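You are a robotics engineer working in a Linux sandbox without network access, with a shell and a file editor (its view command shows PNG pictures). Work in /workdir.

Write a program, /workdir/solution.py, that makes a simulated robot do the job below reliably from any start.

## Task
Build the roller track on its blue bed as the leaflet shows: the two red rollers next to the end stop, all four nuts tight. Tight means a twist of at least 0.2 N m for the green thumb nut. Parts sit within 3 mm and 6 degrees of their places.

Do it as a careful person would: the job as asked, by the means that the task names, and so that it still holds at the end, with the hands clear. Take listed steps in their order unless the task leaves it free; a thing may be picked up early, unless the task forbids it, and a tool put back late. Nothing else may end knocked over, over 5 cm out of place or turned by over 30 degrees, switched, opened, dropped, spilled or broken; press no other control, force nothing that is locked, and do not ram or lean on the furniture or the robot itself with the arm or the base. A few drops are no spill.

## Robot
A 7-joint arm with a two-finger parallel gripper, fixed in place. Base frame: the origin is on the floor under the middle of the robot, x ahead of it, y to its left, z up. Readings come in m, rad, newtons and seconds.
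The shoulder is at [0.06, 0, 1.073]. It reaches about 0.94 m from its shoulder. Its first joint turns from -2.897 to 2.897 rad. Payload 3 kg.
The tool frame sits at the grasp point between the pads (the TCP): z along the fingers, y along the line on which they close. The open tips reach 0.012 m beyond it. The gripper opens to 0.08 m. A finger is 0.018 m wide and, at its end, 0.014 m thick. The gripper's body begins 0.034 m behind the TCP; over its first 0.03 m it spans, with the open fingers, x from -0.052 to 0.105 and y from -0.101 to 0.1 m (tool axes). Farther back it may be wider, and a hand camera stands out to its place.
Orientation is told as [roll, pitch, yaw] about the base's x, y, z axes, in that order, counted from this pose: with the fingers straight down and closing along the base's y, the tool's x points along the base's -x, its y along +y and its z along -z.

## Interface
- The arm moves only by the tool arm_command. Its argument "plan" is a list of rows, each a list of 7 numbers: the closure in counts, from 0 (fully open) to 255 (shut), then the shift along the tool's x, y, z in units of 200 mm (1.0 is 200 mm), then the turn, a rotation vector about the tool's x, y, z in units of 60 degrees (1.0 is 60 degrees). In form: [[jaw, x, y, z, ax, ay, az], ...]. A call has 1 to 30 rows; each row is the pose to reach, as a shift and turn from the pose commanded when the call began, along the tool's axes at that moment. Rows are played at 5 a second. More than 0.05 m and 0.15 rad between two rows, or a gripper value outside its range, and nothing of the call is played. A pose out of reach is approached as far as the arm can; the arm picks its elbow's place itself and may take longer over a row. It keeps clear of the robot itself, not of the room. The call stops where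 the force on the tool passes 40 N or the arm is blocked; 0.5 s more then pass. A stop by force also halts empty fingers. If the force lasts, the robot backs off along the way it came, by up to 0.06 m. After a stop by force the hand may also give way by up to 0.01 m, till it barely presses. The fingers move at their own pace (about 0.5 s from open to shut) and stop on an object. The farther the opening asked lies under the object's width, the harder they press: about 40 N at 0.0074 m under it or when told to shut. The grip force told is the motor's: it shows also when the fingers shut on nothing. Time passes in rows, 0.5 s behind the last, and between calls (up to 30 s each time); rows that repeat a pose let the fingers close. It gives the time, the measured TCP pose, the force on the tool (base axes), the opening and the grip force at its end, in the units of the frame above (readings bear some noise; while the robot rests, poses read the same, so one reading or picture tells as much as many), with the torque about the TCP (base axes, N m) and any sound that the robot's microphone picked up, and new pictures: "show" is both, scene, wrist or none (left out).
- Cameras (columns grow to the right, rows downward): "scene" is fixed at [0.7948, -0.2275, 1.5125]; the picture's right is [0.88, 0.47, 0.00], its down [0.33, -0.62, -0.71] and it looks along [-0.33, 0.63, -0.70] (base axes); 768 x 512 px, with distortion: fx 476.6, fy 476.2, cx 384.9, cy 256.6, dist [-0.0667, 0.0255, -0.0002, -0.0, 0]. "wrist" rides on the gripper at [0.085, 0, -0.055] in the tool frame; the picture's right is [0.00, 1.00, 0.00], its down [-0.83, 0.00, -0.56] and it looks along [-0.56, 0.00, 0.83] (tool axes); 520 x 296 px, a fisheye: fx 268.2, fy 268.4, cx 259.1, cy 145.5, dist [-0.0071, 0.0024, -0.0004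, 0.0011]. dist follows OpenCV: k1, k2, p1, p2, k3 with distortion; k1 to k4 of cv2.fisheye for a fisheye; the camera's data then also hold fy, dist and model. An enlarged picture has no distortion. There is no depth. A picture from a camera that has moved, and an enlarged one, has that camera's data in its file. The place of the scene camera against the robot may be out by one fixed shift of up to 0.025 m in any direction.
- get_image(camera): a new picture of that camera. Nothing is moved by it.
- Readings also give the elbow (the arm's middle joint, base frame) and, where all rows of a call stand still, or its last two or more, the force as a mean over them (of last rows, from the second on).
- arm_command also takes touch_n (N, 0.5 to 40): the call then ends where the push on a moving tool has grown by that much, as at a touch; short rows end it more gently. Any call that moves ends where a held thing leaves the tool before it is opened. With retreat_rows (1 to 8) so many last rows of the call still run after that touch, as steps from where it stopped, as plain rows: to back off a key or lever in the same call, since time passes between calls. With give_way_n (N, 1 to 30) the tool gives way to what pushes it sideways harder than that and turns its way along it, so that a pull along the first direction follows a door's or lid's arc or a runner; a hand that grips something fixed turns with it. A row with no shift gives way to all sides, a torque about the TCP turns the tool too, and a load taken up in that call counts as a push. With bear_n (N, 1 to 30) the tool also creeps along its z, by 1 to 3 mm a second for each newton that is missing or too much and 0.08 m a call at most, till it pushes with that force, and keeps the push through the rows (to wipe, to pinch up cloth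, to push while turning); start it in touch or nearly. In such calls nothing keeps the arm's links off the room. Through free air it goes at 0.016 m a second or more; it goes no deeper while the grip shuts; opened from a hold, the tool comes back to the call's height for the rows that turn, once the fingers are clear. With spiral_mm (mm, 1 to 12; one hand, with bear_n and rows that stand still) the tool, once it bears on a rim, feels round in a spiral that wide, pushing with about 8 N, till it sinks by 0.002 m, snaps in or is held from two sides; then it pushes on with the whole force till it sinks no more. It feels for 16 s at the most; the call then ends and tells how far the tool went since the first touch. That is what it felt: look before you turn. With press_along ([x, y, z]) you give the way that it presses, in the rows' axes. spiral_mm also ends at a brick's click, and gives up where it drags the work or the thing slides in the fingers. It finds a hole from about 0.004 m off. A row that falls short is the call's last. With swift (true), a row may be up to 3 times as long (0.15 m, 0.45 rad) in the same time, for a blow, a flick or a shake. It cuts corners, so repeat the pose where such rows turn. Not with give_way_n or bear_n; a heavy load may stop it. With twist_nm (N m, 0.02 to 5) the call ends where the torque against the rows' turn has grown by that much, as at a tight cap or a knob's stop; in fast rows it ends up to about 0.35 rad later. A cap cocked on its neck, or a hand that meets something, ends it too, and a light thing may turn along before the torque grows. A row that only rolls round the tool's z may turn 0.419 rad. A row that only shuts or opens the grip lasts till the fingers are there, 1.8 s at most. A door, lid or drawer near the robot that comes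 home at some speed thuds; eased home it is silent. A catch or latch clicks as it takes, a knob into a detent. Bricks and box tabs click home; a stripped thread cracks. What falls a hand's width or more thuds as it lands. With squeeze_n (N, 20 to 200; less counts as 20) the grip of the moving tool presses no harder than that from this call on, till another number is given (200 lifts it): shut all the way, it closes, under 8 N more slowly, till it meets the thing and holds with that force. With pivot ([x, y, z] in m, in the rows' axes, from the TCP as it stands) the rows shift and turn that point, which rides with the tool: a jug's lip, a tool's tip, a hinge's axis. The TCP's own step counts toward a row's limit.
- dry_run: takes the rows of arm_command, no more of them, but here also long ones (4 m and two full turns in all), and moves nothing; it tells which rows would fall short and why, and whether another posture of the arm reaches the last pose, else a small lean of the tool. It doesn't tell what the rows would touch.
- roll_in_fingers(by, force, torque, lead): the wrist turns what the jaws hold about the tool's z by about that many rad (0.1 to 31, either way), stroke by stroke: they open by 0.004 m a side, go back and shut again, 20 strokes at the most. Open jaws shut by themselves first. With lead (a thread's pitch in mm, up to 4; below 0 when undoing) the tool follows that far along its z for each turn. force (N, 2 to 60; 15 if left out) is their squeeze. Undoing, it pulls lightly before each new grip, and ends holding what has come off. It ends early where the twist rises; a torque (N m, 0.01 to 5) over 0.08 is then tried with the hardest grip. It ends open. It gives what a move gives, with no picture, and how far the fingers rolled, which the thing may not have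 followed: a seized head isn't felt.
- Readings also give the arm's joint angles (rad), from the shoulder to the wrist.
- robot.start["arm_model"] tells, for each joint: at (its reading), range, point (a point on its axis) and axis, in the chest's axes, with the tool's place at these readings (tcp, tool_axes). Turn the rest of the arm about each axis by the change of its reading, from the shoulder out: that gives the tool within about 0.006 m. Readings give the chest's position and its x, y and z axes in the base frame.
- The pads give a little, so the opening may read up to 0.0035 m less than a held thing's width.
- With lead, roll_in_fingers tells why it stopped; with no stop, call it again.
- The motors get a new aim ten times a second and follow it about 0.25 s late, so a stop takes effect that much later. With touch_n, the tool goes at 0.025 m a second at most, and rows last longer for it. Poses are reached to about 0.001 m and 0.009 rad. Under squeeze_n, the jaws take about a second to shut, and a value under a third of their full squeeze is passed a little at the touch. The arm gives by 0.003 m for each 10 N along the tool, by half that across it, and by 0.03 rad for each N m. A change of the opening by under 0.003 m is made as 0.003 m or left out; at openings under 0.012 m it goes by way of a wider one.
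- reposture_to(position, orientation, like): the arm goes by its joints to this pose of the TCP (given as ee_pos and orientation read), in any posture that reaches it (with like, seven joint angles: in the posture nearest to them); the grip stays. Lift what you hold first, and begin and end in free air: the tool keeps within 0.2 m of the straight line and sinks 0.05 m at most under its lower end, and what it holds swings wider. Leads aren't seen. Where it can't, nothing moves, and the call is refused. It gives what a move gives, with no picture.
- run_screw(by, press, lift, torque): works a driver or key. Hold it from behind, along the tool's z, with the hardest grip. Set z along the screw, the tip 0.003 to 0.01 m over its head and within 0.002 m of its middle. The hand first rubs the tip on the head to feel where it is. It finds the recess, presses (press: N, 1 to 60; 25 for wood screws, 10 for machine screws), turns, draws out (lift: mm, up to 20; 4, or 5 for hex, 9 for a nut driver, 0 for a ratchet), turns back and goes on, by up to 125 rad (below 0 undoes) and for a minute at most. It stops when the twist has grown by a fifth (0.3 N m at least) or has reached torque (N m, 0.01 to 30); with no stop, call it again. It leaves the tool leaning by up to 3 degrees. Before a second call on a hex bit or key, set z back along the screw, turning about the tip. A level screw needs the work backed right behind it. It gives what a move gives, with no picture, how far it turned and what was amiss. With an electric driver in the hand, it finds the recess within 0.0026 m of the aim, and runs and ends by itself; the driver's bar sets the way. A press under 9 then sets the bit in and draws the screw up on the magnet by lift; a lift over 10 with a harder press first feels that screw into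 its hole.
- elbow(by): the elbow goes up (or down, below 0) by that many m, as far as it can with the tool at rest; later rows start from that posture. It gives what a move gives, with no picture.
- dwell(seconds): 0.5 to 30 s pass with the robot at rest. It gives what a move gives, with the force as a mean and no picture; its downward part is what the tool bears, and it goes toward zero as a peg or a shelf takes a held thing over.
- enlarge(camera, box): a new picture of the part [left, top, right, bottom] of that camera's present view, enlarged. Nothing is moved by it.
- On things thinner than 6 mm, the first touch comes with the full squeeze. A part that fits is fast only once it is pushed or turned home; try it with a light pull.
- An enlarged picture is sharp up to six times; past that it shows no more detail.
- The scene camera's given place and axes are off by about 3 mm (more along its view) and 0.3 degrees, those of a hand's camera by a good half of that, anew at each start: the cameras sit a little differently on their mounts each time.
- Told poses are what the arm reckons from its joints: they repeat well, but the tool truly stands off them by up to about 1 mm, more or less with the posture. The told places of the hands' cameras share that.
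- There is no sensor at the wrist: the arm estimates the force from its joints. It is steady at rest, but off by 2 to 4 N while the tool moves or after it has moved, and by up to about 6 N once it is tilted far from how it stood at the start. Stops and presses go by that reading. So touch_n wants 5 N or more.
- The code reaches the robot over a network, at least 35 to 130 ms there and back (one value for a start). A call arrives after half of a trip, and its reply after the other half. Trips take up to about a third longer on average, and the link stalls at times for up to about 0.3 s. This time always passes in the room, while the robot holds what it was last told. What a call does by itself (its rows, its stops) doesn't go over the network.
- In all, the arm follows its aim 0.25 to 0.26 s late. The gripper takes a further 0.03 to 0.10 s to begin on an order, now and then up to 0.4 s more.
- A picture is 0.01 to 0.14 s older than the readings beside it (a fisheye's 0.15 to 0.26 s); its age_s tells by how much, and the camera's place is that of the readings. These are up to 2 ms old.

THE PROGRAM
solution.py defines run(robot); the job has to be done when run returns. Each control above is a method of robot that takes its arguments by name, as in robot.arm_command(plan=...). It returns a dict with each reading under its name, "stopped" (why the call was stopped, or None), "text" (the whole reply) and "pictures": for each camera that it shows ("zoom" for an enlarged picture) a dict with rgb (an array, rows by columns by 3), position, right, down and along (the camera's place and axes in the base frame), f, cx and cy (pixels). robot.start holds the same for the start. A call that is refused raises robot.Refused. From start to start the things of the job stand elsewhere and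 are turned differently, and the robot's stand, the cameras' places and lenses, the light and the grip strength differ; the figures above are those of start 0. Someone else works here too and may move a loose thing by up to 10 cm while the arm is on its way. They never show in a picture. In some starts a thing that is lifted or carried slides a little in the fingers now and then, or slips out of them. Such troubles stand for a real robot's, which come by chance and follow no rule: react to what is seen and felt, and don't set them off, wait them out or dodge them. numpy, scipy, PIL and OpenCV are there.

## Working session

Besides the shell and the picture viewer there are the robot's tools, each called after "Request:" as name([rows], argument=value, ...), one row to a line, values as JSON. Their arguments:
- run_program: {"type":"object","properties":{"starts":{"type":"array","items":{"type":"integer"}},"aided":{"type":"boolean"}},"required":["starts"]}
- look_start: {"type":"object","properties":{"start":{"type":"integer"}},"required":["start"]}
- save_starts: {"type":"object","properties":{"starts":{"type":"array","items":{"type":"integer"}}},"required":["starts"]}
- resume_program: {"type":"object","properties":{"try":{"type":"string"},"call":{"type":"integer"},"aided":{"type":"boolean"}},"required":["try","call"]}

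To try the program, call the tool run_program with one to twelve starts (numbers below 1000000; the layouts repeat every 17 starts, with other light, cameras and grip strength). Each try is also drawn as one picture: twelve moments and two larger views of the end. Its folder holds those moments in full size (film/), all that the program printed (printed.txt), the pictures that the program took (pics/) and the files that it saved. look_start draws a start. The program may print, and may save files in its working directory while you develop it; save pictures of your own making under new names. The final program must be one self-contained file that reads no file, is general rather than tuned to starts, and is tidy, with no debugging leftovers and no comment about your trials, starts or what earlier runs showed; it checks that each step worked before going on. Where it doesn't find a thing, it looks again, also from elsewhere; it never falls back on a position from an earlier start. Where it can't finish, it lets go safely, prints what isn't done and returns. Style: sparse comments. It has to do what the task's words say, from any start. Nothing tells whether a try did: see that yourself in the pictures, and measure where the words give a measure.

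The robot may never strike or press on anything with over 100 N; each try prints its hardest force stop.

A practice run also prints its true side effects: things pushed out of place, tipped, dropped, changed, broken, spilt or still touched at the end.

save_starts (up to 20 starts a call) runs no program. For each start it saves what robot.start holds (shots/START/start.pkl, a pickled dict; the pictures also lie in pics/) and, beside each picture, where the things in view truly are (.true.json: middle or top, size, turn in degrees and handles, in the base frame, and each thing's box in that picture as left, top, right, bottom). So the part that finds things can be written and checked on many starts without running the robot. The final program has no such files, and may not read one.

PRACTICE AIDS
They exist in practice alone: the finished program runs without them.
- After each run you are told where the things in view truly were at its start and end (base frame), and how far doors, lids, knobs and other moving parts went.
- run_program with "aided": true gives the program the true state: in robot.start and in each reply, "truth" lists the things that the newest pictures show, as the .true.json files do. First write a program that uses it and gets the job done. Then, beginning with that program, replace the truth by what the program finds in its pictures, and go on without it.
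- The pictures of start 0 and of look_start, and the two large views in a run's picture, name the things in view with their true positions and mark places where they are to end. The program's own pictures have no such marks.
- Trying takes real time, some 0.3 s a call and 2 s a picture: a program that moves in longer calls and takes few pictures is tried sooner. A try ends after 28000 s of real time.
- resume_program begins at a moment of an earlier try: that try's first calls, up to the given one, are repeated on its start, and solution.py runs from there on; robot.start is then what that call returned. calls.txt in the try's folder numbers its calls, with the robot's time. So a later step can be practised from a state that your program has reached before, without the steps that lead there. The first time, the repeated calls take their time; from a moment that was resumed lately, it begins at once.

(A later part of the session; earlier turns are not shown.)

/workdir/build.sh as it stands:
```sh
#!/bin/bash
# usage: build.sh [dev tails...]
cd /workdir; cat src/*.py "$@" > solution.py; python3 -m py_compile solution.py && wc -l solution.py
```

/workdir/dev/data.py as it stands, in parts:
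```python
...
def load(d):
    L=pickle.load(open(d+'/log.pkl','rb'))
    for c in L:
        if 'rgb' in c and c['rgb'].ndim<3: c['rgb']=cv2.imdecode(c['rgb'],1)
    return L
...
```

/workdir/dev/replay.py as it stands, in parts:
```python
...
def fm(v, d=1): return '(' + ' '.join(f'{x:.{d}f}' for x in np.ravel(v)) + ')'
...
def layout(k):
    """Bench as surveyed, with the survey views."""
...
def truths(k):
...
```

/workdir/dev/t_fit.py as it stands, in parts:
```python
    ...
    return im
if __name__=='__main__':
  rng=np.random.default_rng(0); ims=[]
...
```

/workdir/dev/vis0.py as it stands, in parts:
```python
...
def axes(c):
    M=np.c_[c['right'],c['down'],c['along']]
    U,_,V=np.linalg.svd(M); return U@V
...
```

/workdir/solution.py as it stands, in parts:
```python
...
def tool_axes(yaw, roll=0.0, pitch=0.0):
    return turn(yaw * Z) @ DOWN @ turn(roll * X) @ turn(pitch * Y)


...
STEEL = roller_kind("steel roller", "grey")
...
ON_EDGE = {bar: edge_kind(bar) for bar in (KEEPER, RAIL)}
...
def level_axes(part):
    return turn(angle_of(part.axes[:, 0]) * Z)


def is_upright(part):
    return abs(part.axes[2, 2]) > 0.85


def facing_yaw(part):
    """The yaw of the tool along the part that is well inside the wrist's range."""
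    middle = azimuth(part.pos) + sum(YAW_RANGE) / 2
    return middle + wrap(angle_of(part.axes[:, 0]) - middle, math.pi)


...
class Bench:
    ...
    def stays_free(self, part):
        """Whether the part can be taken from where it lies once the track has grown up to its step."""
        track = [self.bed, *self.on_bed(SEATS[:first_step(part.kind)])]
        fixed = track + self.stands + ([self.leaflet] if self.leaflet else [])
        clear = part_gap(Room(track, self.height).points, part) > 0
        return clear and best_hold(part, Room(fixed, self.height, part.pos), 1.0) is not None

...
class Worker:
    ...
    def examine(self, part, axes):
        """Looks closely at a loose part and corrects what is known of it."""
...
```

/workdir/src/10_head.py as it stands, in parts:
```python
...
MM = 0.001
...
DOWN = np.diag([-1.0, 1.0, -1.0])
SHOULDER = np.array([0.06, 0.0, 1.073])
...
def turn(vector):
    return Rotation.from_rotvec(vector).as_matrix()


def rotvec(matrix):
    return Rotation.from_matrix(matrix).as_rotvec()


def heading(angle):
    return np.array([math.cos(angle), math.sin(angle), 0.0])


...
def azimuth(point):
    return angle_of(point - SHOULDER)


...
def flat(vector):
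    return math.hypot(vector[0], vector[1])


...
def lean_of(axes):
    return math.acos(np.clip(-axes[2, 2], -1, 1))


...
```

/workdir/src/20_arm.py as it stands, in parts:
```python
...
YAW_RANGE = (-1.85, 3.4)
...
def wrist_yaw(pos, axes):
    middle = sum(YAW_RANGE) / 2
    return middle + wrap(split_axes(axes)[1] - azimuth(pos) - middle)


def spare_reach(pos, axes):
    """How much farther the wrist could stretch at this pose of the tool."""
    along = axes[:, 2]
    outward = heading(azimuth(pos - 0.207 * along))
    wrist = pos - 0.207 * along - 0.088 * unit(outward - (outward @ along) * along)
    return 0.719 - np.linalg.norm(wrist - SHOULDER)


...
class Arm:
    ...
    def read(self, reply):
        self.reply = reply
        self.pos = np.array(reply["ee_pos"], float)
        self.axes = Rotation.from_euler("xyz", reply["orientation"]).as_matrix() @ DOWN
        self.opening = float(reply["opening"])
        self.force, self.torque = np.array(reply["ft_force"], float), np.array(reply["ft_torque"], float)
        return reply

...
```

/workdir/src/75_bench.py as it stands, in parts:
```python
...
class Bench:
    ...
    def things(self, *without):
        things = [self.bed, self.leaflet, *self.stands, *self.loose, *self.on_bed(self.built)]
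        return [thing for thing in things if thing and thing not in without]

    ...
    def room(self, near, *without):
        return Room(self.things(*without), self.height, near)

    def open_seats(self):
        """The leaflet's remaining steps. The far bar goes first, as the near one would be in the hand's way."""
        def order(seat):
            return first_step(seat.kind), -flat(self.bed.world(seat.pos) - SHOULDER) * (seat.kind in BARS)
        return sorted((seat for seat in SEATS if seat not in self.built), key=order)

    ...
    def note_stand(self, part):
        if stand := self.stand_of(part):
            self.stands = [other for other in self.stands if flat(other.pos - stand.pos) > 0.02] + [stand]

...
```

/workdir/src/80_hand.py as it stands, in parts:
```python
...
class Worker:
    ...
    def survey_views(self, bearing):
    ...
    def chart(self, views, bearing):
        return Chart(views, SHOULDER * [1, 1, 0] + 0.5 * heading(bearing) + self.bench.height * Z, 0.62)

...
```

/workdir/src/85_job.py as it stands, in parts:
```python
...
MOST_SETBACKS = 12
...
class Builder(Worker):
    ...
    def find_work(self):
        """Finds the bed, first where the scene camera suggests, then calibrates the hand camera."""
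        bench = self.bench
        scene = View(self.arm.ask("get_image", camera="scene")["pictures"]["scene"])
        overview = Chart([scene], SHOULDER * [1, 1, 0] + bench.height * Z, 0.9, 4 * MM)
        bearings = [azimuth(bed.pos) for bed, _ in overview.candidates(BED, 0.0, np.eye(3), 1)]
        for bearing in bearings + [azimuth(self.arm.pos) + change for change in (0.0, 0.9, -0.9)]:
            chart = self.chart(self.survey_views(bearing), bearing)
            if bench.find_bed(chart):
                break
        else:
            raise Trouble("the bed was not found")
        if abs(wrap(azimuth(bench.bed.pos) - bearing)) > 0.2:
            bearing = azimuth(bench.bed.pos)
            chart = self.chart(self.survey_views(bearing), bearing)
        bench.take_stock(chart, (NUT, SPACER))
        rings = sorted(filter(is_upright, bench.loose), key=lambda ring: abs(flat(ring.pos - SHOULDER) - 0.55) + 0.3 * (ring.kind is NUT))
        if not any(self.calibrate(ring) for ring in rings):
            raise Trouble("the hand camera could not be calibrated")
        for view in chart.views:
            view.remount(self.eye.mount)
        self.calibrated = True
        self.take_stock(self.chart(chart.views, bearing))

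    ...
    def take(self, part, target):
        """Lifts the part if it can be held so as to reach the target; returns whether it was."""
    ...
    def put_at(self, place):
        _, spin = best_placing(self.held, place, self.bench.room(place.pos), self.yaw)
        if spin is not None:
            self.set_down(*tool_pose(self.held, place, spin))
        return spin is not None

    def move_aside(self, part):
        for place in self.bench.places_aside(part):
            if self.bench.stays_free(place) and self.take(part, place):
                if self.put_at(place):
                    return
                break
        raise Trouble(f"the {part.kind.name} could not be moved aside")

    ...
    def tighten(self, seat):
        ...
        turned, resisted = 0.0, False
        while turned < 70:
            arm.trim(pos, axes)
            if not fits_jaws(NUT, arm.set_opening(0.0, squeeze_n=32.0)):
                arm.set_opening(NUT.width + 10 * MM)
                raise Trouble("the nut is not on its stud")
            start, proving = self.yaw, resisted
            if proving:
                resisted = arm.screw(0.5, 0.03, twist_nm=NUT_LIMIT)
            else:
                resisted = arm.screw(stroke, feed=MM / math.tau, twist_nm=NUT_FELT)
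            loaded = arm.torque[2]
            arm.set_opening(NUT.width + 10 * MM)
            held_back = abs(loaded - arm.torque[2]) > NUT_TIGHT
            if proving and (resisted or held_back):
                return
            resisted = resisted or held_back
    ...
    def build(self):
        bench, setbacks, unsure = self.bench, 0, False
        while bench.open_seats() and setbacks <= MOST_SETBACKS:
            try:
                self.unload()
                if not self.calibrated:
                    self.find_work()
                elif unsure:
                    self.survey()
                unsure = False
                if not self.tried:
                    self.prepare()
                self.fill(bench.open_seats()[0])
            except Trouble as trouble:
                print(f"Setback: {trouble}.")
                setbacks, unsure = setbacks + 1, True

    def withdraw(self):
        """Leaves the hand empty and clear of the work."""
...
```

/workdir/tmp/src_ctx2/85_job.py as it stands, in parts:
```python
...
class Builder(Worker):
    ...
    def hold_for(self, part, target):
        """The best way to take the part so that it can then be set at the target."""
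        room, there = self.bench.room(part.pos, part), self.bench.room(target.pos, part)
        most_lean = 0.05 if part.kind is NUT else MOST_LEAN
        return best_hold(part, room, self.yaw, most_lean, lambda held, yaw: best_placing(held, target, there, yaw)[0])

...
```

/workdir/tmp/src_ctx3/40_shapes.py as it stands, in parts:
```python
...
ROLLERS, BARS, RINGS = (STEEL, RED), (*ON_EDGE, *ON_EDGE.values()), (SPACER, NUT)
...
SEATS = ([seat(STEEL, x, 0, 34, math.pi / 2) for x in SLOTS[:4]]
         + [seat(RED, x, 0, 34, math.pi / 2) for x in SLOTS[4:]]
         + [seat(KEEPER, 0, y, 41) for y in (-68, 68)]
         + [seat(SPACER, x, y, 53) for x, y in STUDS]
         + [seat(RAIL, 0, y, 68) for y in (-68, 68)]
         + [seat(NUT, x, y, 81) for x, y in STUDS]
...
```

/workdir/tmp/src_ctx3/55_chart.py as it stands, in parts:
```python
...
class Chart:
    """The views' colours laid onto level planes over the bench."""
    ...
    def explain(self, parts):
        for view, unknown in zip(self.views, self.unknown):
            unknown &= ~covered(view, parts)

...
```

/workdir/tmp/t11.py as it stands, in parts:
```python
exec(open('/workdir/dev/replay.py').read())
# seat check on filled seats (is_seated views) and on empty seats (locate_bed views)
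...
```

Request:
run_program(starts=[374,375,377,378,379,380,382,384,385,386,387,390], aided=true)

```text
start 374: the program ran to its end; ended at 0 s after 1 calls; force stops 0; side effects: none; picture: runs/022_start374/film.png
truly, at the start (base frame, m): track bed middle [0.519, 0.534, 0.783], turned -52.0 degrees; steel roller middle [0.166, 0.627, 0.764], turned -131.0 degrees; steel roller middle [0.351, 0.837, 0.764], turned -131.0 degrees; steel roller middle [0.24, 0.711, 0.764], turned -131.0 degrees; steel roller middle [0.277, 0.753, 0.764], turned -131.0 degrees; red brake roller middle [0.203, 0.669, 0.764], turned -131.0 degrees; red brake roller middle [0.314, 0.795, 0.764], turned -131.0 degrees; keeper bar middle [0.342, 0.365, 0.753], turned -50.0 degrees; yellow guide rail middle [0.396, 0.409, 0.756], turned -50.0 degrees; keeper bar middle [0.369, 0.387, 0.753], turned -50.0 degrees; yellow guide rail middle [0.424, 0.432, 0.756], turned -50.0 degrees; short spacer middle [0.571, 0.161, 0.749], turned 46.0 degrees; short spacer middle [0.783, 0.141, 0.749], turned 177.0 degrees; short spacer middle [0.526, 0.165, 0.749], turned 42.0 degrees; short spacer middle [0.797, 0.445, 0.749], turned -49.0 degrees; end stop middle [0.636, 0.228, 0.77], turned 33.0 degrees
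truly, at the end (base frame, m): track bed middle [0.519, 0.534, 0.783], turned -52.0 degrees; steel roller middle [0.166, 0.627, 0.764], turned -131.0 degrees; steel roller middle [0.351, 0.837, 0.764], turned -131.0 degrees; steel roller middle [0.24, 0.711, 0.764], turned -131.0 degrees; steel roller middle [0.277, 0.753, 0.764], turned -131.0 degrees; red brake roller middle [0.203, 0.669, 0.764], turned -131.0 degrees; red brake roller middle [0.314, 0.795, 0.764], turned -131.0 degrees; keeper bar middle [0.342, 0.365, 0.753], turned -50.0 degrees; yellow guide rail middle [0.396, 0.409, 0.756], turned -50.0 degrees; keeper bar middle [0.369, 0.387, 0.753], turned -50.0 degrees; yellow guide rail middle [0.424, 0.432, 0.756], turned -50.0 degrees; short spacer middle [0.571, 0.161, 0.749], turned 46.0 degrees; short spacer middle [0.783, 0.141, 0.749], turned 177.0 degrees; short spacer middle [0.526, 0.165, 0.749], turned 42.0 degrees; short spacer middle [0.797, 0.445, 0.749], turned -49.0 degrees; end stop middle [0.636, 0.228, 0.77], turned 33.0 degrees
crash       ^^^^^^^^^^^^^^
AttributeError: 'NoneType' object has no attribute 'world'

start 375: the program ran to its end; ended at 0 s after 1 calls; force stops 0; side effects: none; picture: runs/022_start375/film.png
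truly, at the start (base frame, m): track bed middle [0.481, 0.545, 0.783], turned -42.0 degrees; steel roller middle [0.117, 0.6, 0.764], turned -134.0 degrees; steel roller middle [0.311, 0.802, 0.764], turned -134.0 degrees; steel roller middle [0.195, 0.681, 0.764], turned -134.0 degrees; steel roller middle [0.234, 0.721, 0.764], turned -134.0 degrees; red brake roller middle [0.156, 0.64, 0.764], turned -134.0 degrees; red brake roller middle [0.273, 0.761, 0.764], turned -134.0 degrees; keeper bar middle [0.319, 0.399, 0.753], turned -44.0 degrees; yellow guide rail middle [0.367, 0.45, 0.756], turned -44.0 degrees; keeper bar middle [0.343, 0.424, 0.753], turned -44.0 degrees; yellow guide rail middle [0.392, 0.476, 0.756], turned -44.0 degrees; short spacer middle [0.675, 0.191, 0.749], turned 76.0 degrees; short spacer middle [0.76, 0.371, 0.749], turned 67.0 degrees; short spacer middle [0.628, 0.291, 0.749], turned 110.0 degrees; short spacer middle [0.779, 0.114, 0.749], turned -143.0 degrees; end stop middle [0.544, 0.181, 0.77], turned -6.0 degrees
truly, at the end (base frame, m): track bed middle [0.481, 0.545, 0.783], turned -42.0 degrees; steel roller middle [0.117, 0.6, 0.764], turned -134.0 degrees; steel roller middle [0.311, 0.802, 0.764], turned -134.0 degrees; steel roller middle [0.195, 0.681, 0.764], turned -134.0 degrees; steel roller middle [0.234, 0.721, 0.764], turned -134.0 degrees; red brake roller middle [0.156, 0.64, 0.764], turned -134.0 degrees; red brake roller middle [0.273, 0.761, 0.764], turned -134.0 degrees; keeper bar middle [0.319, 0.399, 0.753], turned -44.0 degrees; yellow guide rail middle [0.367, 0.45, 0.756], turned -44.0 degrees; keeper bar middle [0.343, 0.424, 0.753], turned -44.0 degrees; yellow guide rail middle [0.392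, 0.476, 0.756], turned -44.0 degrees; short spacer middle [0.675, 0.191, 0.749], turned 76.0 degrees; short spacer middle [0.76, 0.371, 0.749], turned 67.0 degrees; short spacer middle [0.628, 0.291, 0.749], turned 110.0 degrees; short spacer middle [0.779, 0.114, 0.749], turned -143.0 degrees; end stop middle [0.544, 0.181, 0.77], turned -6.0 degrees
crash       ^^^^^^^^^^^^^^
AttributeError: 'NoneType' object has no attribute 'world'

start 377: the program ran to its end; ended at 0 s after 1 calls; force stops 0; side effects: none; picture: runs/022_start377/film.png
truly, at the start (base frame, m): track bed middle [0.435, 0.502, 0.783], turned -44.0 degrees; steel roller middle [0.099, 0.65, 0.764], turned -134.0 degrees; steel roller middle [0.294, 0.851, 0.764], turned -134.0 degrees; steel roller middle [0.177, 0.731, 0.764], turned -134.0 degrees; steel roller middle [0.216, 0.771, 0.764], turned -134.0 degrees; red brake roller middle [0.138, 0.69, 0.764], turned -134.0 degrees; red brake roller middle [0.255, 0.811, 0.764], turned -134.0 degrees; keeper bar middle [0.266, 0.34, 0.753], turned -46.0 degrees; yellow guide rail middle [0.316, 0.389, 0.756], turned -46.0 degrees; keeper bar middle [0.291, 0.364, 0.753], turned -46.0 degrees; yellow guide rail middle [0.217, 0.61, 0.746], turned 41.0 degrees; short spacer middle [0.443, 0.152, 0.749], turned -6.0 degrees; short spacer middle [0.564, 0.549, 0.749], turned 66.0 degrees; short spacer middle [0.56, 0.329, 0.749], turned -154.0 degrees; short spacer middle [0.48, 0.126, 0.749], turned 20.0 degrees; end stop middle [0.612, 0.175, 0.77], turned -144.0 degrees
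truly, at the end (base frame, m): track bed middle [0.435, 0.502, 0.783], turned -44.0 degrees; steel roller middle [0.099, 0.65, 0.764], turned -134.0 degrees; steel roller middle [0.294, 0.851, 0.764], turned -134.0 degrees; steel roller middle [0.177, 0.731, 0.764], turned -134.0 degrees; steel roller middle [0.216, 0.771, 0.764], turned -134.0 degrees; red brake roller middle [0.138, 0.69, 0.764], turned -134.0 degrees; red brake roller middle [0.255, 0.811, 0.764], turned -134.0 degrees; keeper bar middle [0.266, 0.34, 0.753], turned -46.0 degrees; yellow guide rail middle [0.316, 0.389, 0.756], turned -46.0 degrees; keeper bar middle [0.291, 0.364, 0.753], turned -46.0 degrees; yellow guide rail middle [0.217, 0.61, 0.746], turned 41.0 degrees; short spacer middle [0.443, 0.152, 0.749], turned -6.0 degrees; short spacer middle [0.564, 0.549, 0.749], turned 66.0 degrees; short spacer middle [0.56, 0.329, 0.749], turned -154.0 degrees; short spacer middle [0.48, 0.126, 0.749], turned 20.0 degrees; end stop middle [0.612, 0.175, 0.77], turned -144.0 degrees
crash       ^^^^^^^^^^^^^^
AttributeError: 'NoneType' object has no attribute 'world'

start 378: the program ran to its end; ended at 0 s after 1 calls; force stops 0; side effects: none; picture: runs/022_start378/film.png
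truly, at the start (base frame, m): track bed middle [0.791, 0.085, 0.783], turned -102.0 degrees; steel roller middle [0.55, 0.384, 0.764], turned -179.0 degrees; steel roller middle [0.83, 0.387, 0.764], turned -179.0 degrees; steel roller middle [0.662, 0.385, 0.764], turned -179.0 degrees; steel roller middle [0.718, 0.386, 0.764], turned -179.0 degrees; red brake roller middle [0.606, 0.385, 0.764], turned -179.0 degrees; red brake roller middle [0.774, 0.386, 0.764], turned -179.0 degrees; keeper bar middle [0.539, 0.063, 0.753], turned -87.0 degrees; yellow guide rail middle [0.609, 0.066, 0.756], turned -87.0 degrees; keeper bar middle [0.574, 0.064, 0.753], turned -87.0 degrees; yellow guide rail middle [0.645, 0.068, 0.756], turned -87.0 degrees; short spacer middle [0.819, -0.411, 0.749], turned 152.0 degrees; short spacer middle [0.623, -0.329, 0.749], turned 99.0 degrees; short spacer middle [0.553, -0.26, 0.749], turned 179.0 degrees; short spacer middle [0.638, -0.253, 0.749], turned -18.0 degrees; end stop middle [0.796, -0.333, 0.77], turned 6.0 degrees
truly, at the end (base frame, m): track bed middle [0.791, 0.085, 0.783], turned -102.0 degrees; steel roller middle [0.55, 0.384, 0.764], turned -179.0 degrees; steel roller middle [0.83, 0.387, 0.764], turned -179.0 degrees; steel roller middle [0.662, 0.385, 0.764], turned -179.0 degrees; steel roller middle [0.718, 0.386, 0.764], turned -179.0 degrees; red brake roller middle [0.606, 0.385, 0.764], turned -179.0 degrees; red brake roller middle [0.774, 0.386, 0.764], turned -179.0 degrees; keeper bar middle [0.539, 0.063, 0.753], turned -87.0 degrees; yellow guide rail middle [0.609, 0.066, 0.756], turned -87.0 degrees; keeper bar middle [0.574, 0.064, 0.753], turned -87.0 degrees; yellow guide rail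 middle [0.645, 0.068, 0.756], turned -87.0 degrees; short spacer middle [0.819, -0.411, 0.749], turned 152.0 degrees; short spacer middle [0.623, -0.329, 0.749], turned 99.0 degrees; short spacer middle [0.553, -0.26, 0.749], turned 179.0 degrees; short spacer middle [0.638, -0.253, 0.749], turned -18.0 degrees; end stop middle [0.796, -0.333, 0.77], turned 6.0 degrees
crash       ^^^^^^^^^^^^^^
AttributeError: 'NoneType' object has no attribute 'world'

start 379: the program ran to its end; ended at 0 s after 1 calls; force stops 0; side effects: none; picture: runs/022_start379/film.png
truly, at the start (base frame, m): track bed middle [0.538, 0.473, 0.783], turned -45.0 degrees; steel roller middle [0.175, 0.608, 0.764], turned -141.0 degrees; steel roller middle [0.394, 0.783, 0.764], turned -141.0 degrees; steel roller middle [0.263, 0.678, 0.764], turned -141.0 degrees; steel roller middle [0.306, 0.713, 0.764], turned -141.0 degrees; red brake roller middle [0.219, 0.643, 0.764], turned -141.0 degrees; red brake roller middle [0.35, 0.748, 0.764], turned -141.0 degrees; keeper bar middle [0.37, 0.335, 0.753], turned -42.0 degrees; yellow guide rail middle [0.417, 0.387, 0.756], turned -42.0 degrees; keeper bar middle [0.393, 0.361, 0.753], turned -42.0 degrees; yellow guide rail middle [0.332, 0.569, 0.746], turned 48.0 degrees; short spacer middle [0.683, 0.042, 0.749], turned 19.0 degrees; short spacer middle [0.561, 0.275, 0.749], turned 127.0 degrees; short spacer middle [0.507, 0.219, 0.749], turned 54.0 degrees; short spacer middle [0.538, 0.143, 0.749], turned 142.0 degrees; end stop middle [0.832, 0.178, 0.77], turned 94.0 degrees
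truly, at the end (base frame, m): track bed middle [0.538, 0.473, 0.783], turned -45.0 degrees; steel roller middle [0.175, 0.608, 0.764], turned -141.0 degrees; steel roller middle [0.394, 0.783, 0.764], turned -141.0 degrees; steel roller middle [0.263, 0.678, 0.764], turned -141.0 degrees; steel roller middle [0.306, 0.713, 0.764], turned -141.0 degrees; red brake roller middle [0.219, 0.643, 0.764], turned -141.0 degrees; red brake roller middle [0.35, 0.748, 0.764], turned -141.0 degrees; keeper bar middle [0.37, 0.335, 0.753], turned -42.0 degrees; yellow guide rail middle [0.417, 0.387, 0.756], turned -42.0 degrees; keeper bar middle [0.393, 0.361, 0.753], turned -42.0 degrees; yellow guide rail middle [0.332, 0.569, 0.746], turned 48.0 degrees; short spacer middle [0.683, 0.042, 0.749], turned 19.0 degrees; short spacer middle [0.561, 0.275, 0.749], turned 127.0 degrees; short spacer middle [0.507, 0.219, 0.749], turned 54.0 degrees; short spacer middle [0.538, 0.143, 0.749], turned 142.0 degrees; end stop middle [0.832, 0.178, 0.77], turned 94.0 degrees
crash       ^^^^^^^^^^^^^^
AttributeError: 'NoneType' object has no attribute 'world'

start 380: the program ran to its end; ended at 0 s after 1 calls; force stops 0; side effects: none; picture: runs/022_start380/film.png
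truly, at the start (base frame, m): track bed middle [0.554, 0.535, 0.783], turned -41.0 degrees; steel roller middle [0.194, 0.586, 0.764], turned -125.0 degrees; steel roller middle [0.356, 0.814, 0.764], turned -125.0 degrees; steel roller middle [0.259, 0.677, 0.764], turned -125.0 degrees; steel roller middle [0.291, 0.723, 0.764], turned -125.0 degrees; red brake roller middle [0.226, 0.632, 0.764], turned -125.0 degrees; red brake roller middle [0.324, 0.768, 0.764], turned -125.0 degrees; keeper bar middle [0.385, 0.379, 0.753], turned -42.0 degrees; yellow guide rail middle [0.432, 0.431, 0.756], turned -42.0 degrees; keeper bar middle [0.409, 0.405, 0.753], turned -42.0 degrees; yellow guide rail middle [0.457, 0.458, 0.756], turned -42.0 degrees; short spacer middle [0.733, 0.368, 0.749], turned 126.0 degrees; short spacer middle [0.543, 0.276, 0.749], turned 171.0 degrees; short spacer middle [0.832, 0.217, 0.749], turned 83.0 degrees; short spacer middle [0.548, 0.199, 0.749], turned -174.0 degrees; end stop middle [0.669, 0.181, 0.77], turned -157.0 degrees
truly, at the end (base frame, m): track bed middle [0.554, 0.535, 0.783], turned -41.0 degrees; steel roller middle [0.194, 0.586, 0.764], turned -125.0 degrees; steel roller middle [0.356, 0.814, 0.764], turned -125.0 degrees; steel roller middle [0.259, 0.677, 0.764], turned -125.0 degrees; steel roller middle [0.291, 0.723, 0.764], turned -125.0 degrees; red brake roller middle [0.226, 0.632, 0.764], turned -125.0 degrees; red brake roller middle [0.324, 0.768, 0.764], turned -125.0 degrees; keeper bar middle [0.385, 0.379, 0.753], turned -42.0 degrees; yellow guide rail middle [0.432, 0.431, 0.756], turned -42.0 degrees; keeper bar middle [0.409, 0.405, 0.753], turned -42.0 degrees; yellow guide rail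 middle [0.457, 0.458, 0.756], turned -42.0 degrees; short spacer middle [0.733, 0.368, 0.749], turned 126.0 degrees; short spacer middle [0.543, 0.276, 0.749], turned 171.0 degrees; short spacer middle [0.832, 0.217, 0.749], turned 83.0 degrees; short spacer middle [0.548, 0.199, 0.749], turned -174.0 degrees; end stop middle [0.669, 0.181, 0.77], turned -157.0 degrees
crash       ^^^^^^^^^^^^^^
AttributeError: 'NoneType' object has no attribute 'world'

start 382: the program ran to its end; ended at 0 s after 1 calls; force stops 0; side effects: none; picture: runs/022_start382/film.png
truly, at the start (base frame, m): track bed middle [0.533, 0.407, 0.783], turned -46.0 degrees; steel roller middle [0.196, 0.495, 0.764], turned -126.0 degrees; steel roller middle [0.361, 0.721, 0.764], turned -126.0 degrees; steel roller middle [0.262, 0.585, 0.764], turned -126.0 degrees; steel roller middle [0.295, 0.63, 0.764], turned -126.0 degrees; red brake roller middle [0.229, 0.54, 0.764], turned -126.0 degrees; red brake roller middle [0.328, 0.675, 0.764], turned -126.0 degrees; keeper bar middle [0.392, 0.243, 0.753], turned -43.0 degrees; yellow guide rail middle [0.441, 0.294, 0.756], turned -43.0 degrees; keeper bar middle [0.417, 0.269, 0.753], turned -43.0 degrees; yellow guide rail middle [0.465, 0.321, 0.756], turned -43.0 degrees; short spacer middle [0.819, -0.027, 0.749], turned 70.0 degrees; short spacer middle [0.434, 0.151, 0.749], turned -139.0 degrees; short spacer middle [0.705, 0.393, 0.749], turned -51.0 degrees; short spacer middle [0.536, 0.085, 0.749], turned 51.0 degrees; end stop middle [0.632, 0.064, 0.77], turned -52.0 degrees
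truly, at the end (base frame, m): track bed middle [0.533, 0.407, 0.783], turned -46.0 degrees; steel roller middle [0.196, 0.495, 0.764], turned -126.0 degrees; steel roller middle [0.361, 0.721, 0.764], turned -126.0 degrees; steel roller middle [0.262, 0.585, 0.764], turned -126.0 degrees; steel roller middle [0.295, 0.63, 0.764], turned -126.0 degrees; red brake roller middle [0.229, 0.54, 0.764], turned -126.0 degrees; red brake roller middle [0.328, 0.675, 0.764], turned -126.0 degrees; keeper bar middle [0.392, 0.243, 0.753], turned -43.0 degrees; yellow guide rail middle [0.441, 0.294, 0.756], turned -43.0 degrees; keeper bar middle [0.417, 0.269, 0.753], turned -43.0 degrees; yellow guide rail middle [0.465, 0.321, 0.756], turned -43.0 degrees; short spacer middle [0.819, -0.027, 0.749], turned 70.0 degrees; short spacer middle [0.434, 0.151, 0.749], turned -139.0 degrees; short spacer middle [0.705, 0.393, 0.749], turned -51.0 degrees; short spacer middle [0.536, 0.085, 0.749], turned 51.0 degrees; end stop middle [0.632, 0.064, 0.77], turned -52.0 degrees
crash       ^^^^^^^^^^^^^^
AttributeError: 'NoneType' object has no attribute 'world'

start 384: the program ran to its end; ended at 0 s after 1 calls; force stops 0; side effects: none; picture: runs/022_start384/film.png
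truly, at the start (base frame, m): track bed middle [0.438, 0.438, 0.783], turned -45.0 degrees; steel roller middle [0.121, 0.538, 0.764], turned -132.0 degrees; steel roller middle [0.308, 0.747, 0.764], turned -132.0 degrees; steel roller middle [0.196, 0.621, 0.764], turned -132.0 degrees; steel roller middle [0.233, 0.663, 0.764], turned -132.0 degrees; red brake roller middle [0.158, 0.58, 0.764], turned -132.0 degrees; red brake roller middle [0.27, 0.705, 0.764], turned -132.0 degrees; keeper bar middle [0.238, 0.301, 0.753], turned -47.0 degrees; yellow guide rail middle [0.288, 0.349, 0.756], turned -47.0 degrees; keeper bar middle [0.263, 0.325, 0.753], turned -47.0 degrees; yellow guide rail middle [0.366, 0.353, 0.747], turned -46.0 degrees; short spacer middle [0.683, 0.056, 0.749], turned -107.0 degrees; short spacer middle [0.546, 0.127, 0.749], turned -65.0 degrees; short spacer middle [0.549, 0.009, 0.749], turned 173.0 degrees; short spacer middle [0.829, 0.184, 0.749], turned 144.0 degrees; end stop middle [0.703, 0.003, 0.77], turned -54.0 degrees
truly, at the end (base frame, m): track bed middle [0.438, 0.438, 0.783], turned -45.0 degrees; steel roller middle [0.121, 0.538, 0.764], turned -132.0 degrees; steel roller middle [0.308, 0.747, 0.764], turned -132.0 degrees; steel roller middle [0.196, 0.621, 0.764], turned -132.0 degrees; steel roller middle [0.233, 0.663, 0.764], turned -132.0 degrees; red brake roller middle [0.158, 0.58, 0.764], turned -132.0 degrees; red brake roller middle [0.27, 0.705, 0.764], turned -132.0 degrees; keeper bar middle [0.238, 0.301, 0.753], turned -47.0 degrees; yellow guide rail middle [0.288, 0.349, 0.756], turned -47.0 degrees; keeper bar middle [0.263, 0.325, 0.753], turned -47.0 degrees; yellow guide rail middle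 [0.366, 0.353, 0.747], turned -46.0 degrees; short spacer middle [0.683, 0.056, 0.749], turned -107.0 degrees; short spacer middle [0.546, 0.127, 0.749], turned -65.0 degrees; short spacer middle [0.549, 0.009, 0.749], turned 173.0 degrees; short spacer middle [0.829, 0.184, 0.749], turned 144.0 degrees; end stop middle [0.703, 0.003, 0.77], turned -54.0 degrees
crash       ^^^^^^^^^^^^^^
AttributeError: 'NoneType' object has no attribute 'world'

start 385: the program ran to its end; ended at 0 s after 1 calls; force stops 0; side effects: none; picture: runs/022_start385/film.png
truly, at the start (base frame, m): track bed middle [0.545, 0.508, 0.783], turned -38.0 degrees; steel roller middle [0.158, 0.548, 0.764], turned -134.0 degrees; steel roller middle [0.351, 0.75, 0.764], turned -134.0 degrees; steel roller middle [0.235, 0.629, 0.764], turned -134.0 degrees; steel roller middle [0.274, 0.669, 0.764], turned -134.0 degrees; red brake roller middle [0.196, 0.588, 0.764], turned -134.0 degrees; red brake roller middle [0.312, 0.71, 0.764], turned -134.0 degrees; keeper bar middle [0.433, 0.277, 0.753], turned -43.0 degrees; yellow guide rail middle [0.481, 0.328, 0.756], turned -43.0 degrees; keeper bar middle [0.457, 0.303, 0.753], turned -43.0 degrees; yellow guide rail middle [0.506, 0.354, 0.756], turned -43.0 degrees; short spacer middle [0.648, 0.085, 0.749], turned -97.0 degrees; short spacer middle [0.843, 0.188, 0.749], turned -101.0 degrees; short spacer middle [0.622, 0.287, 0.749], turned -51.0 degrees; short spacer middle [0.862, 0.296, 0.749], turned 105.0 degrees; end stop middle [0.76, 0.046, 0.77], turned 162.0 degrees
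truly, at the end (base frame, m): track bed middle [0.545, 0.508, 0.783], turned -38.0 degrees; steel roller middle [0.158, 0.548, 0.764], turned -134.0 degrees; steel roller middle [0.351, 0.75, 0.764], turned -134.0 degrees; steel roller middle [0.235, 0.629, 0.764], turned -134.0 degrees; steel roller middle [0.274, 0.669, 0.764], turned -134.0 degrees; red brake roller middle [0.196, 0.588, 0.764], turned -134.0 degrees; red brake roller middle [0.312, 0.71, 0.764], turned -134.0 degrees; keeper bar middle [0.433, 0.277, 0.753], turned -43.0 degrees; yellow guide rail middle [0.481, 0.328, 0.756], turned -43.0 degrees; keeper bar middle [0.457, 0.303, 0.753], turned -43.0 degrees; yellow guide rail middle [0.506, 0.354, 0.756], turned -43.0 degrees; short spacer middle [0.648, 0.085, 0.749], turned -97.0 degrees; short spacer middle [0.843, 0.188, 0.749], turned -101.0 degrees; short spacer middle [0.622, 0.287, 0.749], turned -51.0 degrees; short spacer middle [0.862, 0.296, 0.749], turned 105.0 degrees; end stop middle [0.76, 0.046, 0.77], turned 162.0 degrees
crash       ^^^^^^^^^^^^^^
AttributeError: 'NoneType' object has no attribute 'world'

start 386: the program ran to its end; ended at 0 s after 1 calls; force stops 0; side effects: none; picture: runs/022_start386/film.png
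truly, at the start (base frame, m): track bed middle [0.403, 0.449, 0.783], turned -39.0 degrees; steel roller middle [0.101, 0.61, 0.764], turned -135.0 degrees; steel roller middle [0.297, 0.81, 0.764], turned -135.0 degrees; steel roller middle [0.179, 0.69, 0.764], turned -135.0 degrees; steel roller middle [0.219, 0.73, 0.764], turned -135.0 degrees; red brake roller middle [0.14, 0.65, 0.764], turned -135.0 degrees; red brake roller middle [0.258, 0.77, 0.764], turned -135.0 degrees; keeper bar middle [0.243, 0.267, 0.753], turned -42.0 degrees; yellow guide rail middle [0.289, 0.319, 0.756], turned -42.0 degrees; keeper bar middle [0.266, 0.293, 0.753], turned -42.0 degrees; yellow guide rail middle [0.313, 0.346, 0.756], turned -42.0 degrees; short spacer middle [0.589, -0.032, 0.749], turned 118.0 degrees; short spacer middle [0.766, 0.178, 0.749], turned -12.0 degrees; short spacer middle [0.72, 0.067, 0.749], turned -1.0 degrees; short spacer middle [0.5, 0.217, 0.749], turned -146.0 degrees; end stop middle [0.626, 0.075, 0.77], turned -92.0 degrees
truly, at the end (base frame, m): track bed middle [0.403, 0.449, 0.783], turned -39.0 degrees; steel roller middle [0.101, 0.61, 0.764], turned -135.0 degrees; steel roller middle [0.297, 0.81, 0.764], turned -135.0 degrees; steel roller middle [0.179, 0.69, 0.764], turned -135.0 degrees; steel roller middle [0.219, 0.73, 0.764], turned -135.0 degrees; red brake roller middle [0.14, 0.65, 0.764], turned -135.0 degrees; red brake roller middle [0.258, 0.77, 0.764], turned -135.0 degrees; keeper bar middle [0.243, 0.267, 0.753], turned -42.0 degrees; yellow guide rail middle [0.289, 0.319, 0.756], turned -42.0 degrees; keeper bar middle [0.266, 0.293, 0.753], turned -42.0 degrees; yellow guide rail middle [0.313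, 0.346, 0.756], turned -42.0 degrees; short spacer middle [0.589, -0.032, 0.749], turned 118.0 degrees; short spacer middle [0.766, 0.178, 0.749], turned -12.0 degrees; short spacer middle [0.72, 0.067, 0.749], turned -1.0 degrees; short spacer middle [0.5, 0.217, 0.749], turned -146.0 degrees; end stop middle [0.626, 0.075, 0.77], turned -92.0 degrees
crash       ^^^^^^^^^^^^^^
AttributeError: 'NoneType' object has no attribute 'world'

start 387: the program ran to its end; ended at 0 s after 1 calls; force stops 0; side effects: none; picture: runs/022_start387/film.png
truly, at the start (base frame, m): track bed middle [0.395, 0.513, 0.783], turned 141.0 degrees; steel roller middle [0.021, 0.571, 0.764], turned -130.0 degrees; steel roller middle [0.201, 0.785, 0.764], turned -130.0 degrees; steel roller middle [0.093, 0.657, 0.764], turned -130.0 degrees; steel roller middle [0.129, 0.7, 0.764], turned -130.0 degrees; red brake roller middle [0.057, 0.614, 0.764], turned -130.0 degrees; red brake roller middle [0.165, 0.742, 0.764], turned -130.0 degrees; keeper bar middle [0.217, 0.351, 0.753], turned -45.0 degrees; yellow guide rail middle [0.267, 0.4, 0.756], turned -45.0 degrees; keeper bar middle [0.242, 0.375, 0.753], turned -45.0 degrees; yellow guide rail middle [0.381, 0.34, 0.754], turned -51.0 degrees; short spacer middle [0.369, 0.214, 0.749], turned 14.0 degrees; short spacer middle [0.727, 0.417, 0.749], turned -21.0 degrees; short spacer middle [0.636, 0.345, 0.749], turned 4.0 degrees; short spacer middle [0.693, 0.382, 0.749], turned 176.0 degrees; end stop middle [0.526, 0.131, 0.77], turned -16.0 degrees
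truly, at the end (base frame, m): track bed middle [0.395, 0.513, 0.783], turned 141.0 degrees; steel roller middle [0.021, 0.571, 0.764], turned -130.0 degrees; steel roller middle [0.201, 0.785, 0.764], turned -130.0 degrees; steel roller middle [0.093, 0.657, 0.764], turned -130.0 degrees; steel roller middle [0.129, 0.7, 0.764], turned -130.0 degrees; red brake roller middle [0.057, 0.614, 0.764], turned -130.0 degrees; red brake roller middle [0.165, 0.742, 0.764], turned -130.0 degrees; keeper bar middle [0.217, 0.351, 0.753], turned -45.0 degrees; yellow guide rail middle [0.267, 0.4, 0.756], turned -45.0 degrees; keeper bar middle [0.242, 0.375, 0.753], turned -45.0 degrees; yellow guide rail middle [0.381, 0.34, 0.754], turned -51.0 degrees; short spacer middle [0.369, 0.214, 0.749], turned 14.0 degrees; short spacer middle [0.727, 0.417, 0.749], turned -21.0 degrees; short spacer middle [0.636, 0.345, 0.749], turned 4.0 degrees; short spacer middle [0.693, 0.382, 0.749], turned 176.0 degrees; end stop middle [0.526, 0.131, 0.77], turned -16.0 degrees
crash       ^^^^^^^^^^^^^^
AttributeError: 'NoneType' object has no attribute 'world'

start 390: the program ran to its end; ended at 0 s after 1 calls; force stops 0; side effects: none; picture: runs/022_start390/film.png
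truly, at the start (base frame, m): track bed middle [0.443, 0.551, 0.783], turned -43.0 degrees; steel roller middle [0.075, 0.643, 0.764], turned -139.0 degrees; steel roller middle [0.287, 0.827, 0.764], turned -139.0 degrees; steel roller middle [0.16, 0.717, 0.764], turned -139.0 degrees; steel roller middle [0.202, 0.753, 0.764], turned -139.0 degrees; red brake roller middle [0.117, 0.68, 0.764], turned -139.0 degrees; red brake roller middle [0.244, 0.79, 0.764], turned -139.0 degrees; keeper bar middle [0.258, 0.368, 0.753], turned -45.0 degrees; yellow guide rail middle [0.308, 0.418, 0.756], turned -45.0 degrees; keeper bar middle [0.283, 0.393, 0.753], turned -45.0 degrees; yellow guide rail middle [0.391, 0.394, 0.755], turned 131.0 degrees; short spacer middle [0.447, 0.199, 0.749], turned 160.0 degrees; short spacer middle [0.591, 0.392, 0.749], turned -173.0 degrees; short spacer middle [0.631, 0.312, 0.749], turned -28.0 degrees; short spacer middle [0.563, 0.215, 0.749], turned -151.0 degrees; end stop middle [0.641, 0.208, 0.77], turned 148.0 degrees
truly, at the end (base frame, m): track bed middle [0.443, 0.551, 0.783], turned -43.0 degrees; steel roller middle [0.075, 0.643, 0.764], turned -139.0 degrees; steel roller middle [0.287, 0.827, 0.764], turned -139.0 degrees; steel roller middle [0.16, 0.717, 0.764], turned -139.0 degrees; steel roller middle [0.202, 0.753, 0.764], turned -139.0 degrees; red brake roller middle [0.117, 0.68, 0.764], turned -139.0 degrees; red brake roller middle [0.244, 0.79, 0.764], turned -139.0 degrees; keeper bar middle [0.258, 0.368, 0.753], turned -45.0 degrees; yellow guide rail middle [0.308, 0.418, 0.756], turned -45.0 degrees; keeper bar middle [0.283, 0.393, 0.753], turned -45.0 degrees; yellow guide rail middle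 [0.391, 0.394, 0.755], turned 131.0 degrees; short spacer middle [0.447, 0.199, 0.749], turned 160.0 degrees; short spacer middle [0.591, 0.392, 0.749], turned -173.0 degrees; short spacer middle [0.631, 0.312, 0.749], turned -28.0 degrees; short spacer middle [0.563, 0.215, 0.749], turned -151.0 degrees; end stop middle [0.641, 0.208, 0.77], turned 148.0 degrees
crash       ^^^^^^^^^^^^^^
AttributeError: 'NoneType' object has no attribute 'world'
```

```bash
cd /workdir; python3 - <<'EOF'
def sub(f, a, b, n=1):
    s = open('src/' + f).read(); assert s.count(a) >= 1, (f, a); open('src/' + f, 'w').write(s.replace(a, b, n))
sub('85_job.py', 'while bench.open_seats() and setbacks <= MOST_SETBACKS:', 'while len(bench.built) < len(SEATS) and setbacks <= MOST_SETBACKS:')
EOF
cat > dev/mock.py <<'EOF'
# usage: python3 dev/mock.py layouts...   control-flow smoke test with a perfect robot and perfect sight
exec(open('/workdir/dev/replay.py').read())
import traceback
START = pickle.load(open('/workdir/shots/0/start.pkl', 'rb'))
class Mock:
    class Refused(Exception): pass
    def __init__(self):
        self.start = START; self.pos = np.array(START['ee_pos']); self.axes = DOWN.copy(); self.opening = .08; self.calls = 0; self.spun = 0; self.width = 0; self.least = 1
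    def reply(self, stopped=None, pictures=None):
        self.calls += 1
        return dict(ee_pos=self.pos, orientation=Rotation.from_matrix(self.axes @ DOWN.T).as_euler('xyz'), opening=self.opening, ft_force=[0, 0, 0], ft_torque=[0, 0, 0], stopped=stopped, pictures=pictures, grip_force=30, text='', time=0)
    def get_image(self, camera): return self.reply(pictures=START['pictures'])
    def enlarge(self, camera, box):
        assert 0 <= box[0] < box[2] <= 520 and 0 <= box[1] < box[3] <= 296, box
        return self.reply(pictures={'zoom': START['pictures']['wrist']})
    def arm_command(self, plan, **o):
        assert 1 <= len(plan) <= 30
        p0, a0 = self.pos, self.axes
        for r in plan:
            p, a = p0 + a0 @ np.array(r[1:4]) * .2, a0 @ turn(np.array(r[4:]) * math.pi / 3)
            s = rotvec(self.axes.T @ a)
            if np.linalg.norm(p - self.pos) > .05 or np.linalg.norm(s) > (.419 if flat(s) < 1e-3 else .15): raise self.Refused('row too long')
            self.pos, self.axes = p, a
            self.least = min(self.least, spare_reach(p, a))
            if not YAW_RANGE[0] - .2 < wrist_yaw(p, a) < YAW_RANGE[1] + .2: print('YAW', wrist_yaw(p, a))
        self.opening = max(.08 * (1 - plan[-1][0] / 255), self.width if plan[-1][0] > 250 else 0)
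        if 'twist_nm' in o:
            self.spun += 1
            if self.spun > 3: return self.reply('the torque grew by the amount asked')
        return self.reply()
def play(k):
    global fit, identify
    b, V = layout(k); robot = Mock(); B = Builder(robot); out = []
    def find_work():
        B.bench = bench = b; B.calibrated = True
        b.chart = Chart(V, SHOULDER * [1, 1, 0] + 0.5 * heading(azimuth(b.bed.pos)) + b.height * Z, 0.62)
        b.chart.explain(b.things())
        for p in b.loose: b.note_stand(p)
    B.bench = b; B.find_work = find_work; B.survey = lambda: B.survey_views(azimuth(b.bed.pos))
    fit = lambda part, views, free, others=(): (part, 1.0)
    identify = lambda part, *a: (part, 1.0)
    grip, tighten, aside = B.grip, B.tighten, B.move_aside
    def g(part, pos, axes):
        robot.width = part.kind.width - MM; room = b.room(part.pos, part)
        gap = room.gap(pos, axes, part.kind.width + part.kind.slack)
        if gap < 2.5 * MM or lean_of(axes) > .3: out.append(f'{part.kind.name[:3]}:L{math.degrees(lean_of(axes)):.0f}g{gap * 1e3:.1f}')
        grip(part, pos, axes)
    def t(seat): robot.spun = 0; tighten(seat)
    def a(part): out.append('ASIDE-' + part.kind.name[:3]); aside(part)
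    B.grip, B.tighten, B.move_aside = g, t, a
    t0 = time.time(); B.build(); B.withdraw()
    print(k, len(b.built), f'calls{robot.calls} reach{robot.least * 1e3:.0f}', *out, f'{time.time() - t0:.0f}s', flush=True)
if __name__ == '__main__':
    for k in sys.argv[1:]:
        try: play(int(k))
        except Exception: print(k, traceback.format_exc()[-600:])
EOF
(python3 dev/mock.py 0 1 2 3 4 5 6 7 8 > tmp/o1.txt 2>&1 &  python3 dev/mock.py 9 10 11 12 13 14 15 16 > tmp/o2.txt 2>&1; wait); cat tmp/o1.txt tmp/o2.txt | uniq | cut -c1-250 | head -60
```

```text
Still running in the background as job /tmp/bash_jobs.1000/ec3fdc3462a9 (pid 5400).
```

```bash
cd /workdir; cat tmp/o1.txt tmp/o2.txt | uniq -c | cut -c1-250 | head -40
```

```text
      1 0 19 calls633 reach4 ASIDE-red red:L24g1.7 ste:L30g1.2 spa:L30g11.4 56s
      1 1 19 calls626 reach8 ASIDE-red ste:L18g1.4 gui:L0g1.0 67s
      1 2 19 calls612 reach11 spa:L20g11.1 thu:L20g12.7 50s
      1 3 19 calls630 reach6 ASIDE-red red:L20g1.6 ste:L29g1.1 57s
      1 4 19 calls651 reach6 ASIDE-red ste:L26g1.4 spa:L20g22.5 ASIDE-end spa:L30g9.3 thu:L20g17.0 thu:L30g24.0 61s
      1 5 19 calls645 reach12 ASIDE-thu ASIDE-red ste:L22g1.6 thu:L30g24.4 80s
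      1 6 19 calls638 reach5 ASIDE-red ste:L26g1.5 83s
      1 7 19 calls610 reach12 thu:L20g24.3 66s
      1 9 19 calls610 reach14 63s
     13 Setback: the guide rail could not be moved aside.
      1 10 0 calls281 reach131 ASIDE-gui ASIDE-gui ASIDE-gui ASIDE-gui ASIDE-gui ASIDE-gui ASIDE-gui ASIDE-gui ASIDE-gui ASIDE-gui ASIDE-gui ASIDE-gui ASIDE-gui 9s
      1 11 19 calls625 reach4 spa:L30g28.5 ASIDE-thu 60s
      1 12 19 calls634 reach18 ASIDE-red ste:L20g1.1 70s
      1 13 19 calls616 reach19 thu:L20g7.8 66s
      1 14 19 calls629 reach8 ASIDE-red red:L24g1.7 spa:L20g22.1 70s
      1 15 19 calls626 reach20 ASIDE-red ste:L20g1.2 kee:L0g2.3 75s
     13 Setback: no steel roller can be taken.
      1 16 3 calls336 reach12 ASIDE-red ste:L22g1.6 101s
```

```bash
cd /workdir; kill -- -$(cat /tmp/bash_jobs.1000/ec3fdc3462a9/pid); tail -3 tmp/o1.txt | cut -c1-200; sed -n 1,22p tmp/t9.py | cut -c1-220; python3 - <<'EOF'
exec(open('/workdir/dev/replay.py').read())
for k in (16, 10, 8):
    b, V = layout(k); T = truths(k)
    print(k, [(p.kind.name[:3], fm((p.pos - min(T, key=lambda t: np.linalg.norm(t.pos - p.pos)).pos) * 1e3, 0)) for p in b.loose if p.kind not in RINGS])
EOF
```

```text
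6 19 calls638 reach5 ASIDE-red ste:L26g1.5 83s
7 19 calls610 reach12 thu:L20g24.3 66s
8 19 calls643 reach5 ASIDE-gui gui:L0g2.0 ASIDE-red red:L24g1.7 71s
exec(open('/workdir/dev/replay.py').read())
for k in map(int,sys.argv[1:]):
    b,V=layout(k); t0=time.time()
    T=truths(k); out=[]
    b.chart=Chart(V,SHOULDER*[1,1,0]+.5*heading(azimuth(b.bed.pos))+b.height*Z,.62)
    for p in b.loose:
        if p.kind is STEEL:
            t=min([t for t in T if t.kind is STEEL],key=lambda t:flat(t.pos-p.pos)); p.pos,p.axes=t.pos,t.axes
        if not is_upright(p): p.kind,p.axes=ON_EDGE[p.kind],level_axes(p)
        b.note_stand(p)
    def aside(p):
        for pl in b.places_aside(p):
            if b.stays_free(pl) and b.hold_for(p,pl,1.):
                out.append(f'[{p.kind.name[:3]}->'+fm(b.bed.local(pl.pos)[:2]*1e3,0)+'%.0f]'%math.degrees(angle_of(b.bed.axes.T@pl.axes[:,0]))); p.pos,p.axes=pl.pos,pl.axes; return
        out.append(f'[{p.kind.name[:3]} NOASIDE]')
    for p in b.loose:
        if p.kind is not p.kind.usual:
            there=b.room(b.bed.pos,p)
            h=best_hold(p,b.room(p.pos,p),1.,lambda pos,axes:0. if tipping_pose(squared(p.seen_from(pos,axes)),b.bed,there) else math.inf)
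            out.append('tip'+str(bool(h)))
            held=squared(p.seen_from(*h)); pose=tipping_pose(held,b.bed,there); t=held.placed(*pose); out.append('g%.0f'%(there.gap(*pose,.026)*1e3)+fm(b.bed.local(t.pos)*1e3,0))
            p.kind,p.axes,p.pos=p.kind.usual,level_axes(t),np.array([*t.pos[:2],b.height+.044])
16 [('red', '(1 -1 0)'), ('red', '(1 -2 0)'), ('gui', '(-0 -1 0)'), ('gui', '(-0 -2 1)'), ('end', '(-1 -1 0)'), ('kee', '(1 -0 -1)'), ('kee', '(0 -0 -0)'), ('ste', '(0 -1 0)'), ('ste', '(1 -1 0)'), ('ste', '(0 -2 0)'), ('ste', '(-1 -0 -10)')]
10 [('red', '(2 -3 -0)'), ('red', '(2 -3 -0)'), ('gui', '(1 -3 -0)'), ('gui', '(1 -3 -0)'), ('end', '(-2 -2 -1)'), ('kee', '(-0 -2 -1)'), ('kee', '(0 -2 -1)'), ('ste', '(1 -2 -0)'), ('ste', '(2 -2 -0)'), ('ste', '(2 -3 -0)'), ('ste', '(-1 -6 -0)')]
8 [('red', '(1 -1 0)'), ('red', '(0 -0 -0)'), ('gui', '(-1 -1 0)'), ('gui', '(-0 -2 0)'), ('end', '(-1 -1 -0)'), ('kee', '(-1 -1 -0)'), ('kee', '(0 -1 -0)'), ('ste', '(-3 -5 0)'), ('ste', '(-1 -5 0)'), ('ste', '(-2 -4 0)'), ('ste', '(-5 -8 0)')]bash: kill: (-5400) - No such process
```

```bash
cd /workdir; python3 - <<'EOF'
def sub(f, a, b, n=1):
    s = open(f).read(); assert s.count(a) >= 1, (f, a); open(f, 'w').write(s.replace(a, b, n))
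sub('src/85_job.py', '''        bench = self.bench
        if hold := bench.hold_for(part, target, self.yaw):
            self.examine(part, hold[1])
            if part.kind is target.kind and (hold := bench.hold_for(part, target, self.yaw)):
                self.grip(part, *hold)
        return self.held is not None
''', '''        hold = self.bench.hold_for(part, target, self.yaw)
        self.examine(part, hold[1] if hold else tool_axes(facing_yaw(part)))
        if part.kind is target.kind and (hold := self.bench.hold_for(part, target, self.yaw)):
            self.grip(part, *hold)
        return self.held is not None
''')
sub('src/85_job.py', '''            if self.bench.stays_free(place) and self.take(part, place):
                if self.put_at(place):
                    return
                break
''', '''            if self.bench.stays_free(place) and self.bench.hold_for(part, place, self.yaw):
                if self.take(part, place) and self.put_at(place):
                    return
                break
''')
sub('dev/mock.py', '''        for p in b.loose: b.note_stand(p)
''', '''        for p in b.loose:
            if p.kind is STEEL:
                t = min([t for t in truths(k) if t.kind is STEEL], key=lambda t: flat(t.pos - p.pos)); p.pos, p.axes = t.pos, t.axes
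            if not is_upright(p): p.kind, p.axes = ON_EDGE[p.kind], level_axes(p)
            b.note_stand(p)
''')
EOF
(timeout 500 python3 dev/mock.py 10 8 > tmp/o1.txt 2>&1 &  timeout 500 python3 dev/mock.py 16 1 > tmp/o2.txt 2>&1; wait); cat tmp/o1.txt tmp/o2.txt | uniq -c | cut -c1-250 | head -60; ./build.sh dev/log.py; python3 -m pyflakes solution.py 2>&1 | head
```

```text
      1 10 19 calls645 reach13 ASIDE-gui 74s
      1 8 19 calls627 reach5 ASIDE-gui gui:L0g2.0 57s
      1 16 19 calls633 reach5 ASIDE-red ste:L22g1.3 58s
      1 1 19 calls610 reach8 ste:L18g1.0 gui:L0g1.0 71s
1702 solution.py
python3.13: No module named pyflakes
```

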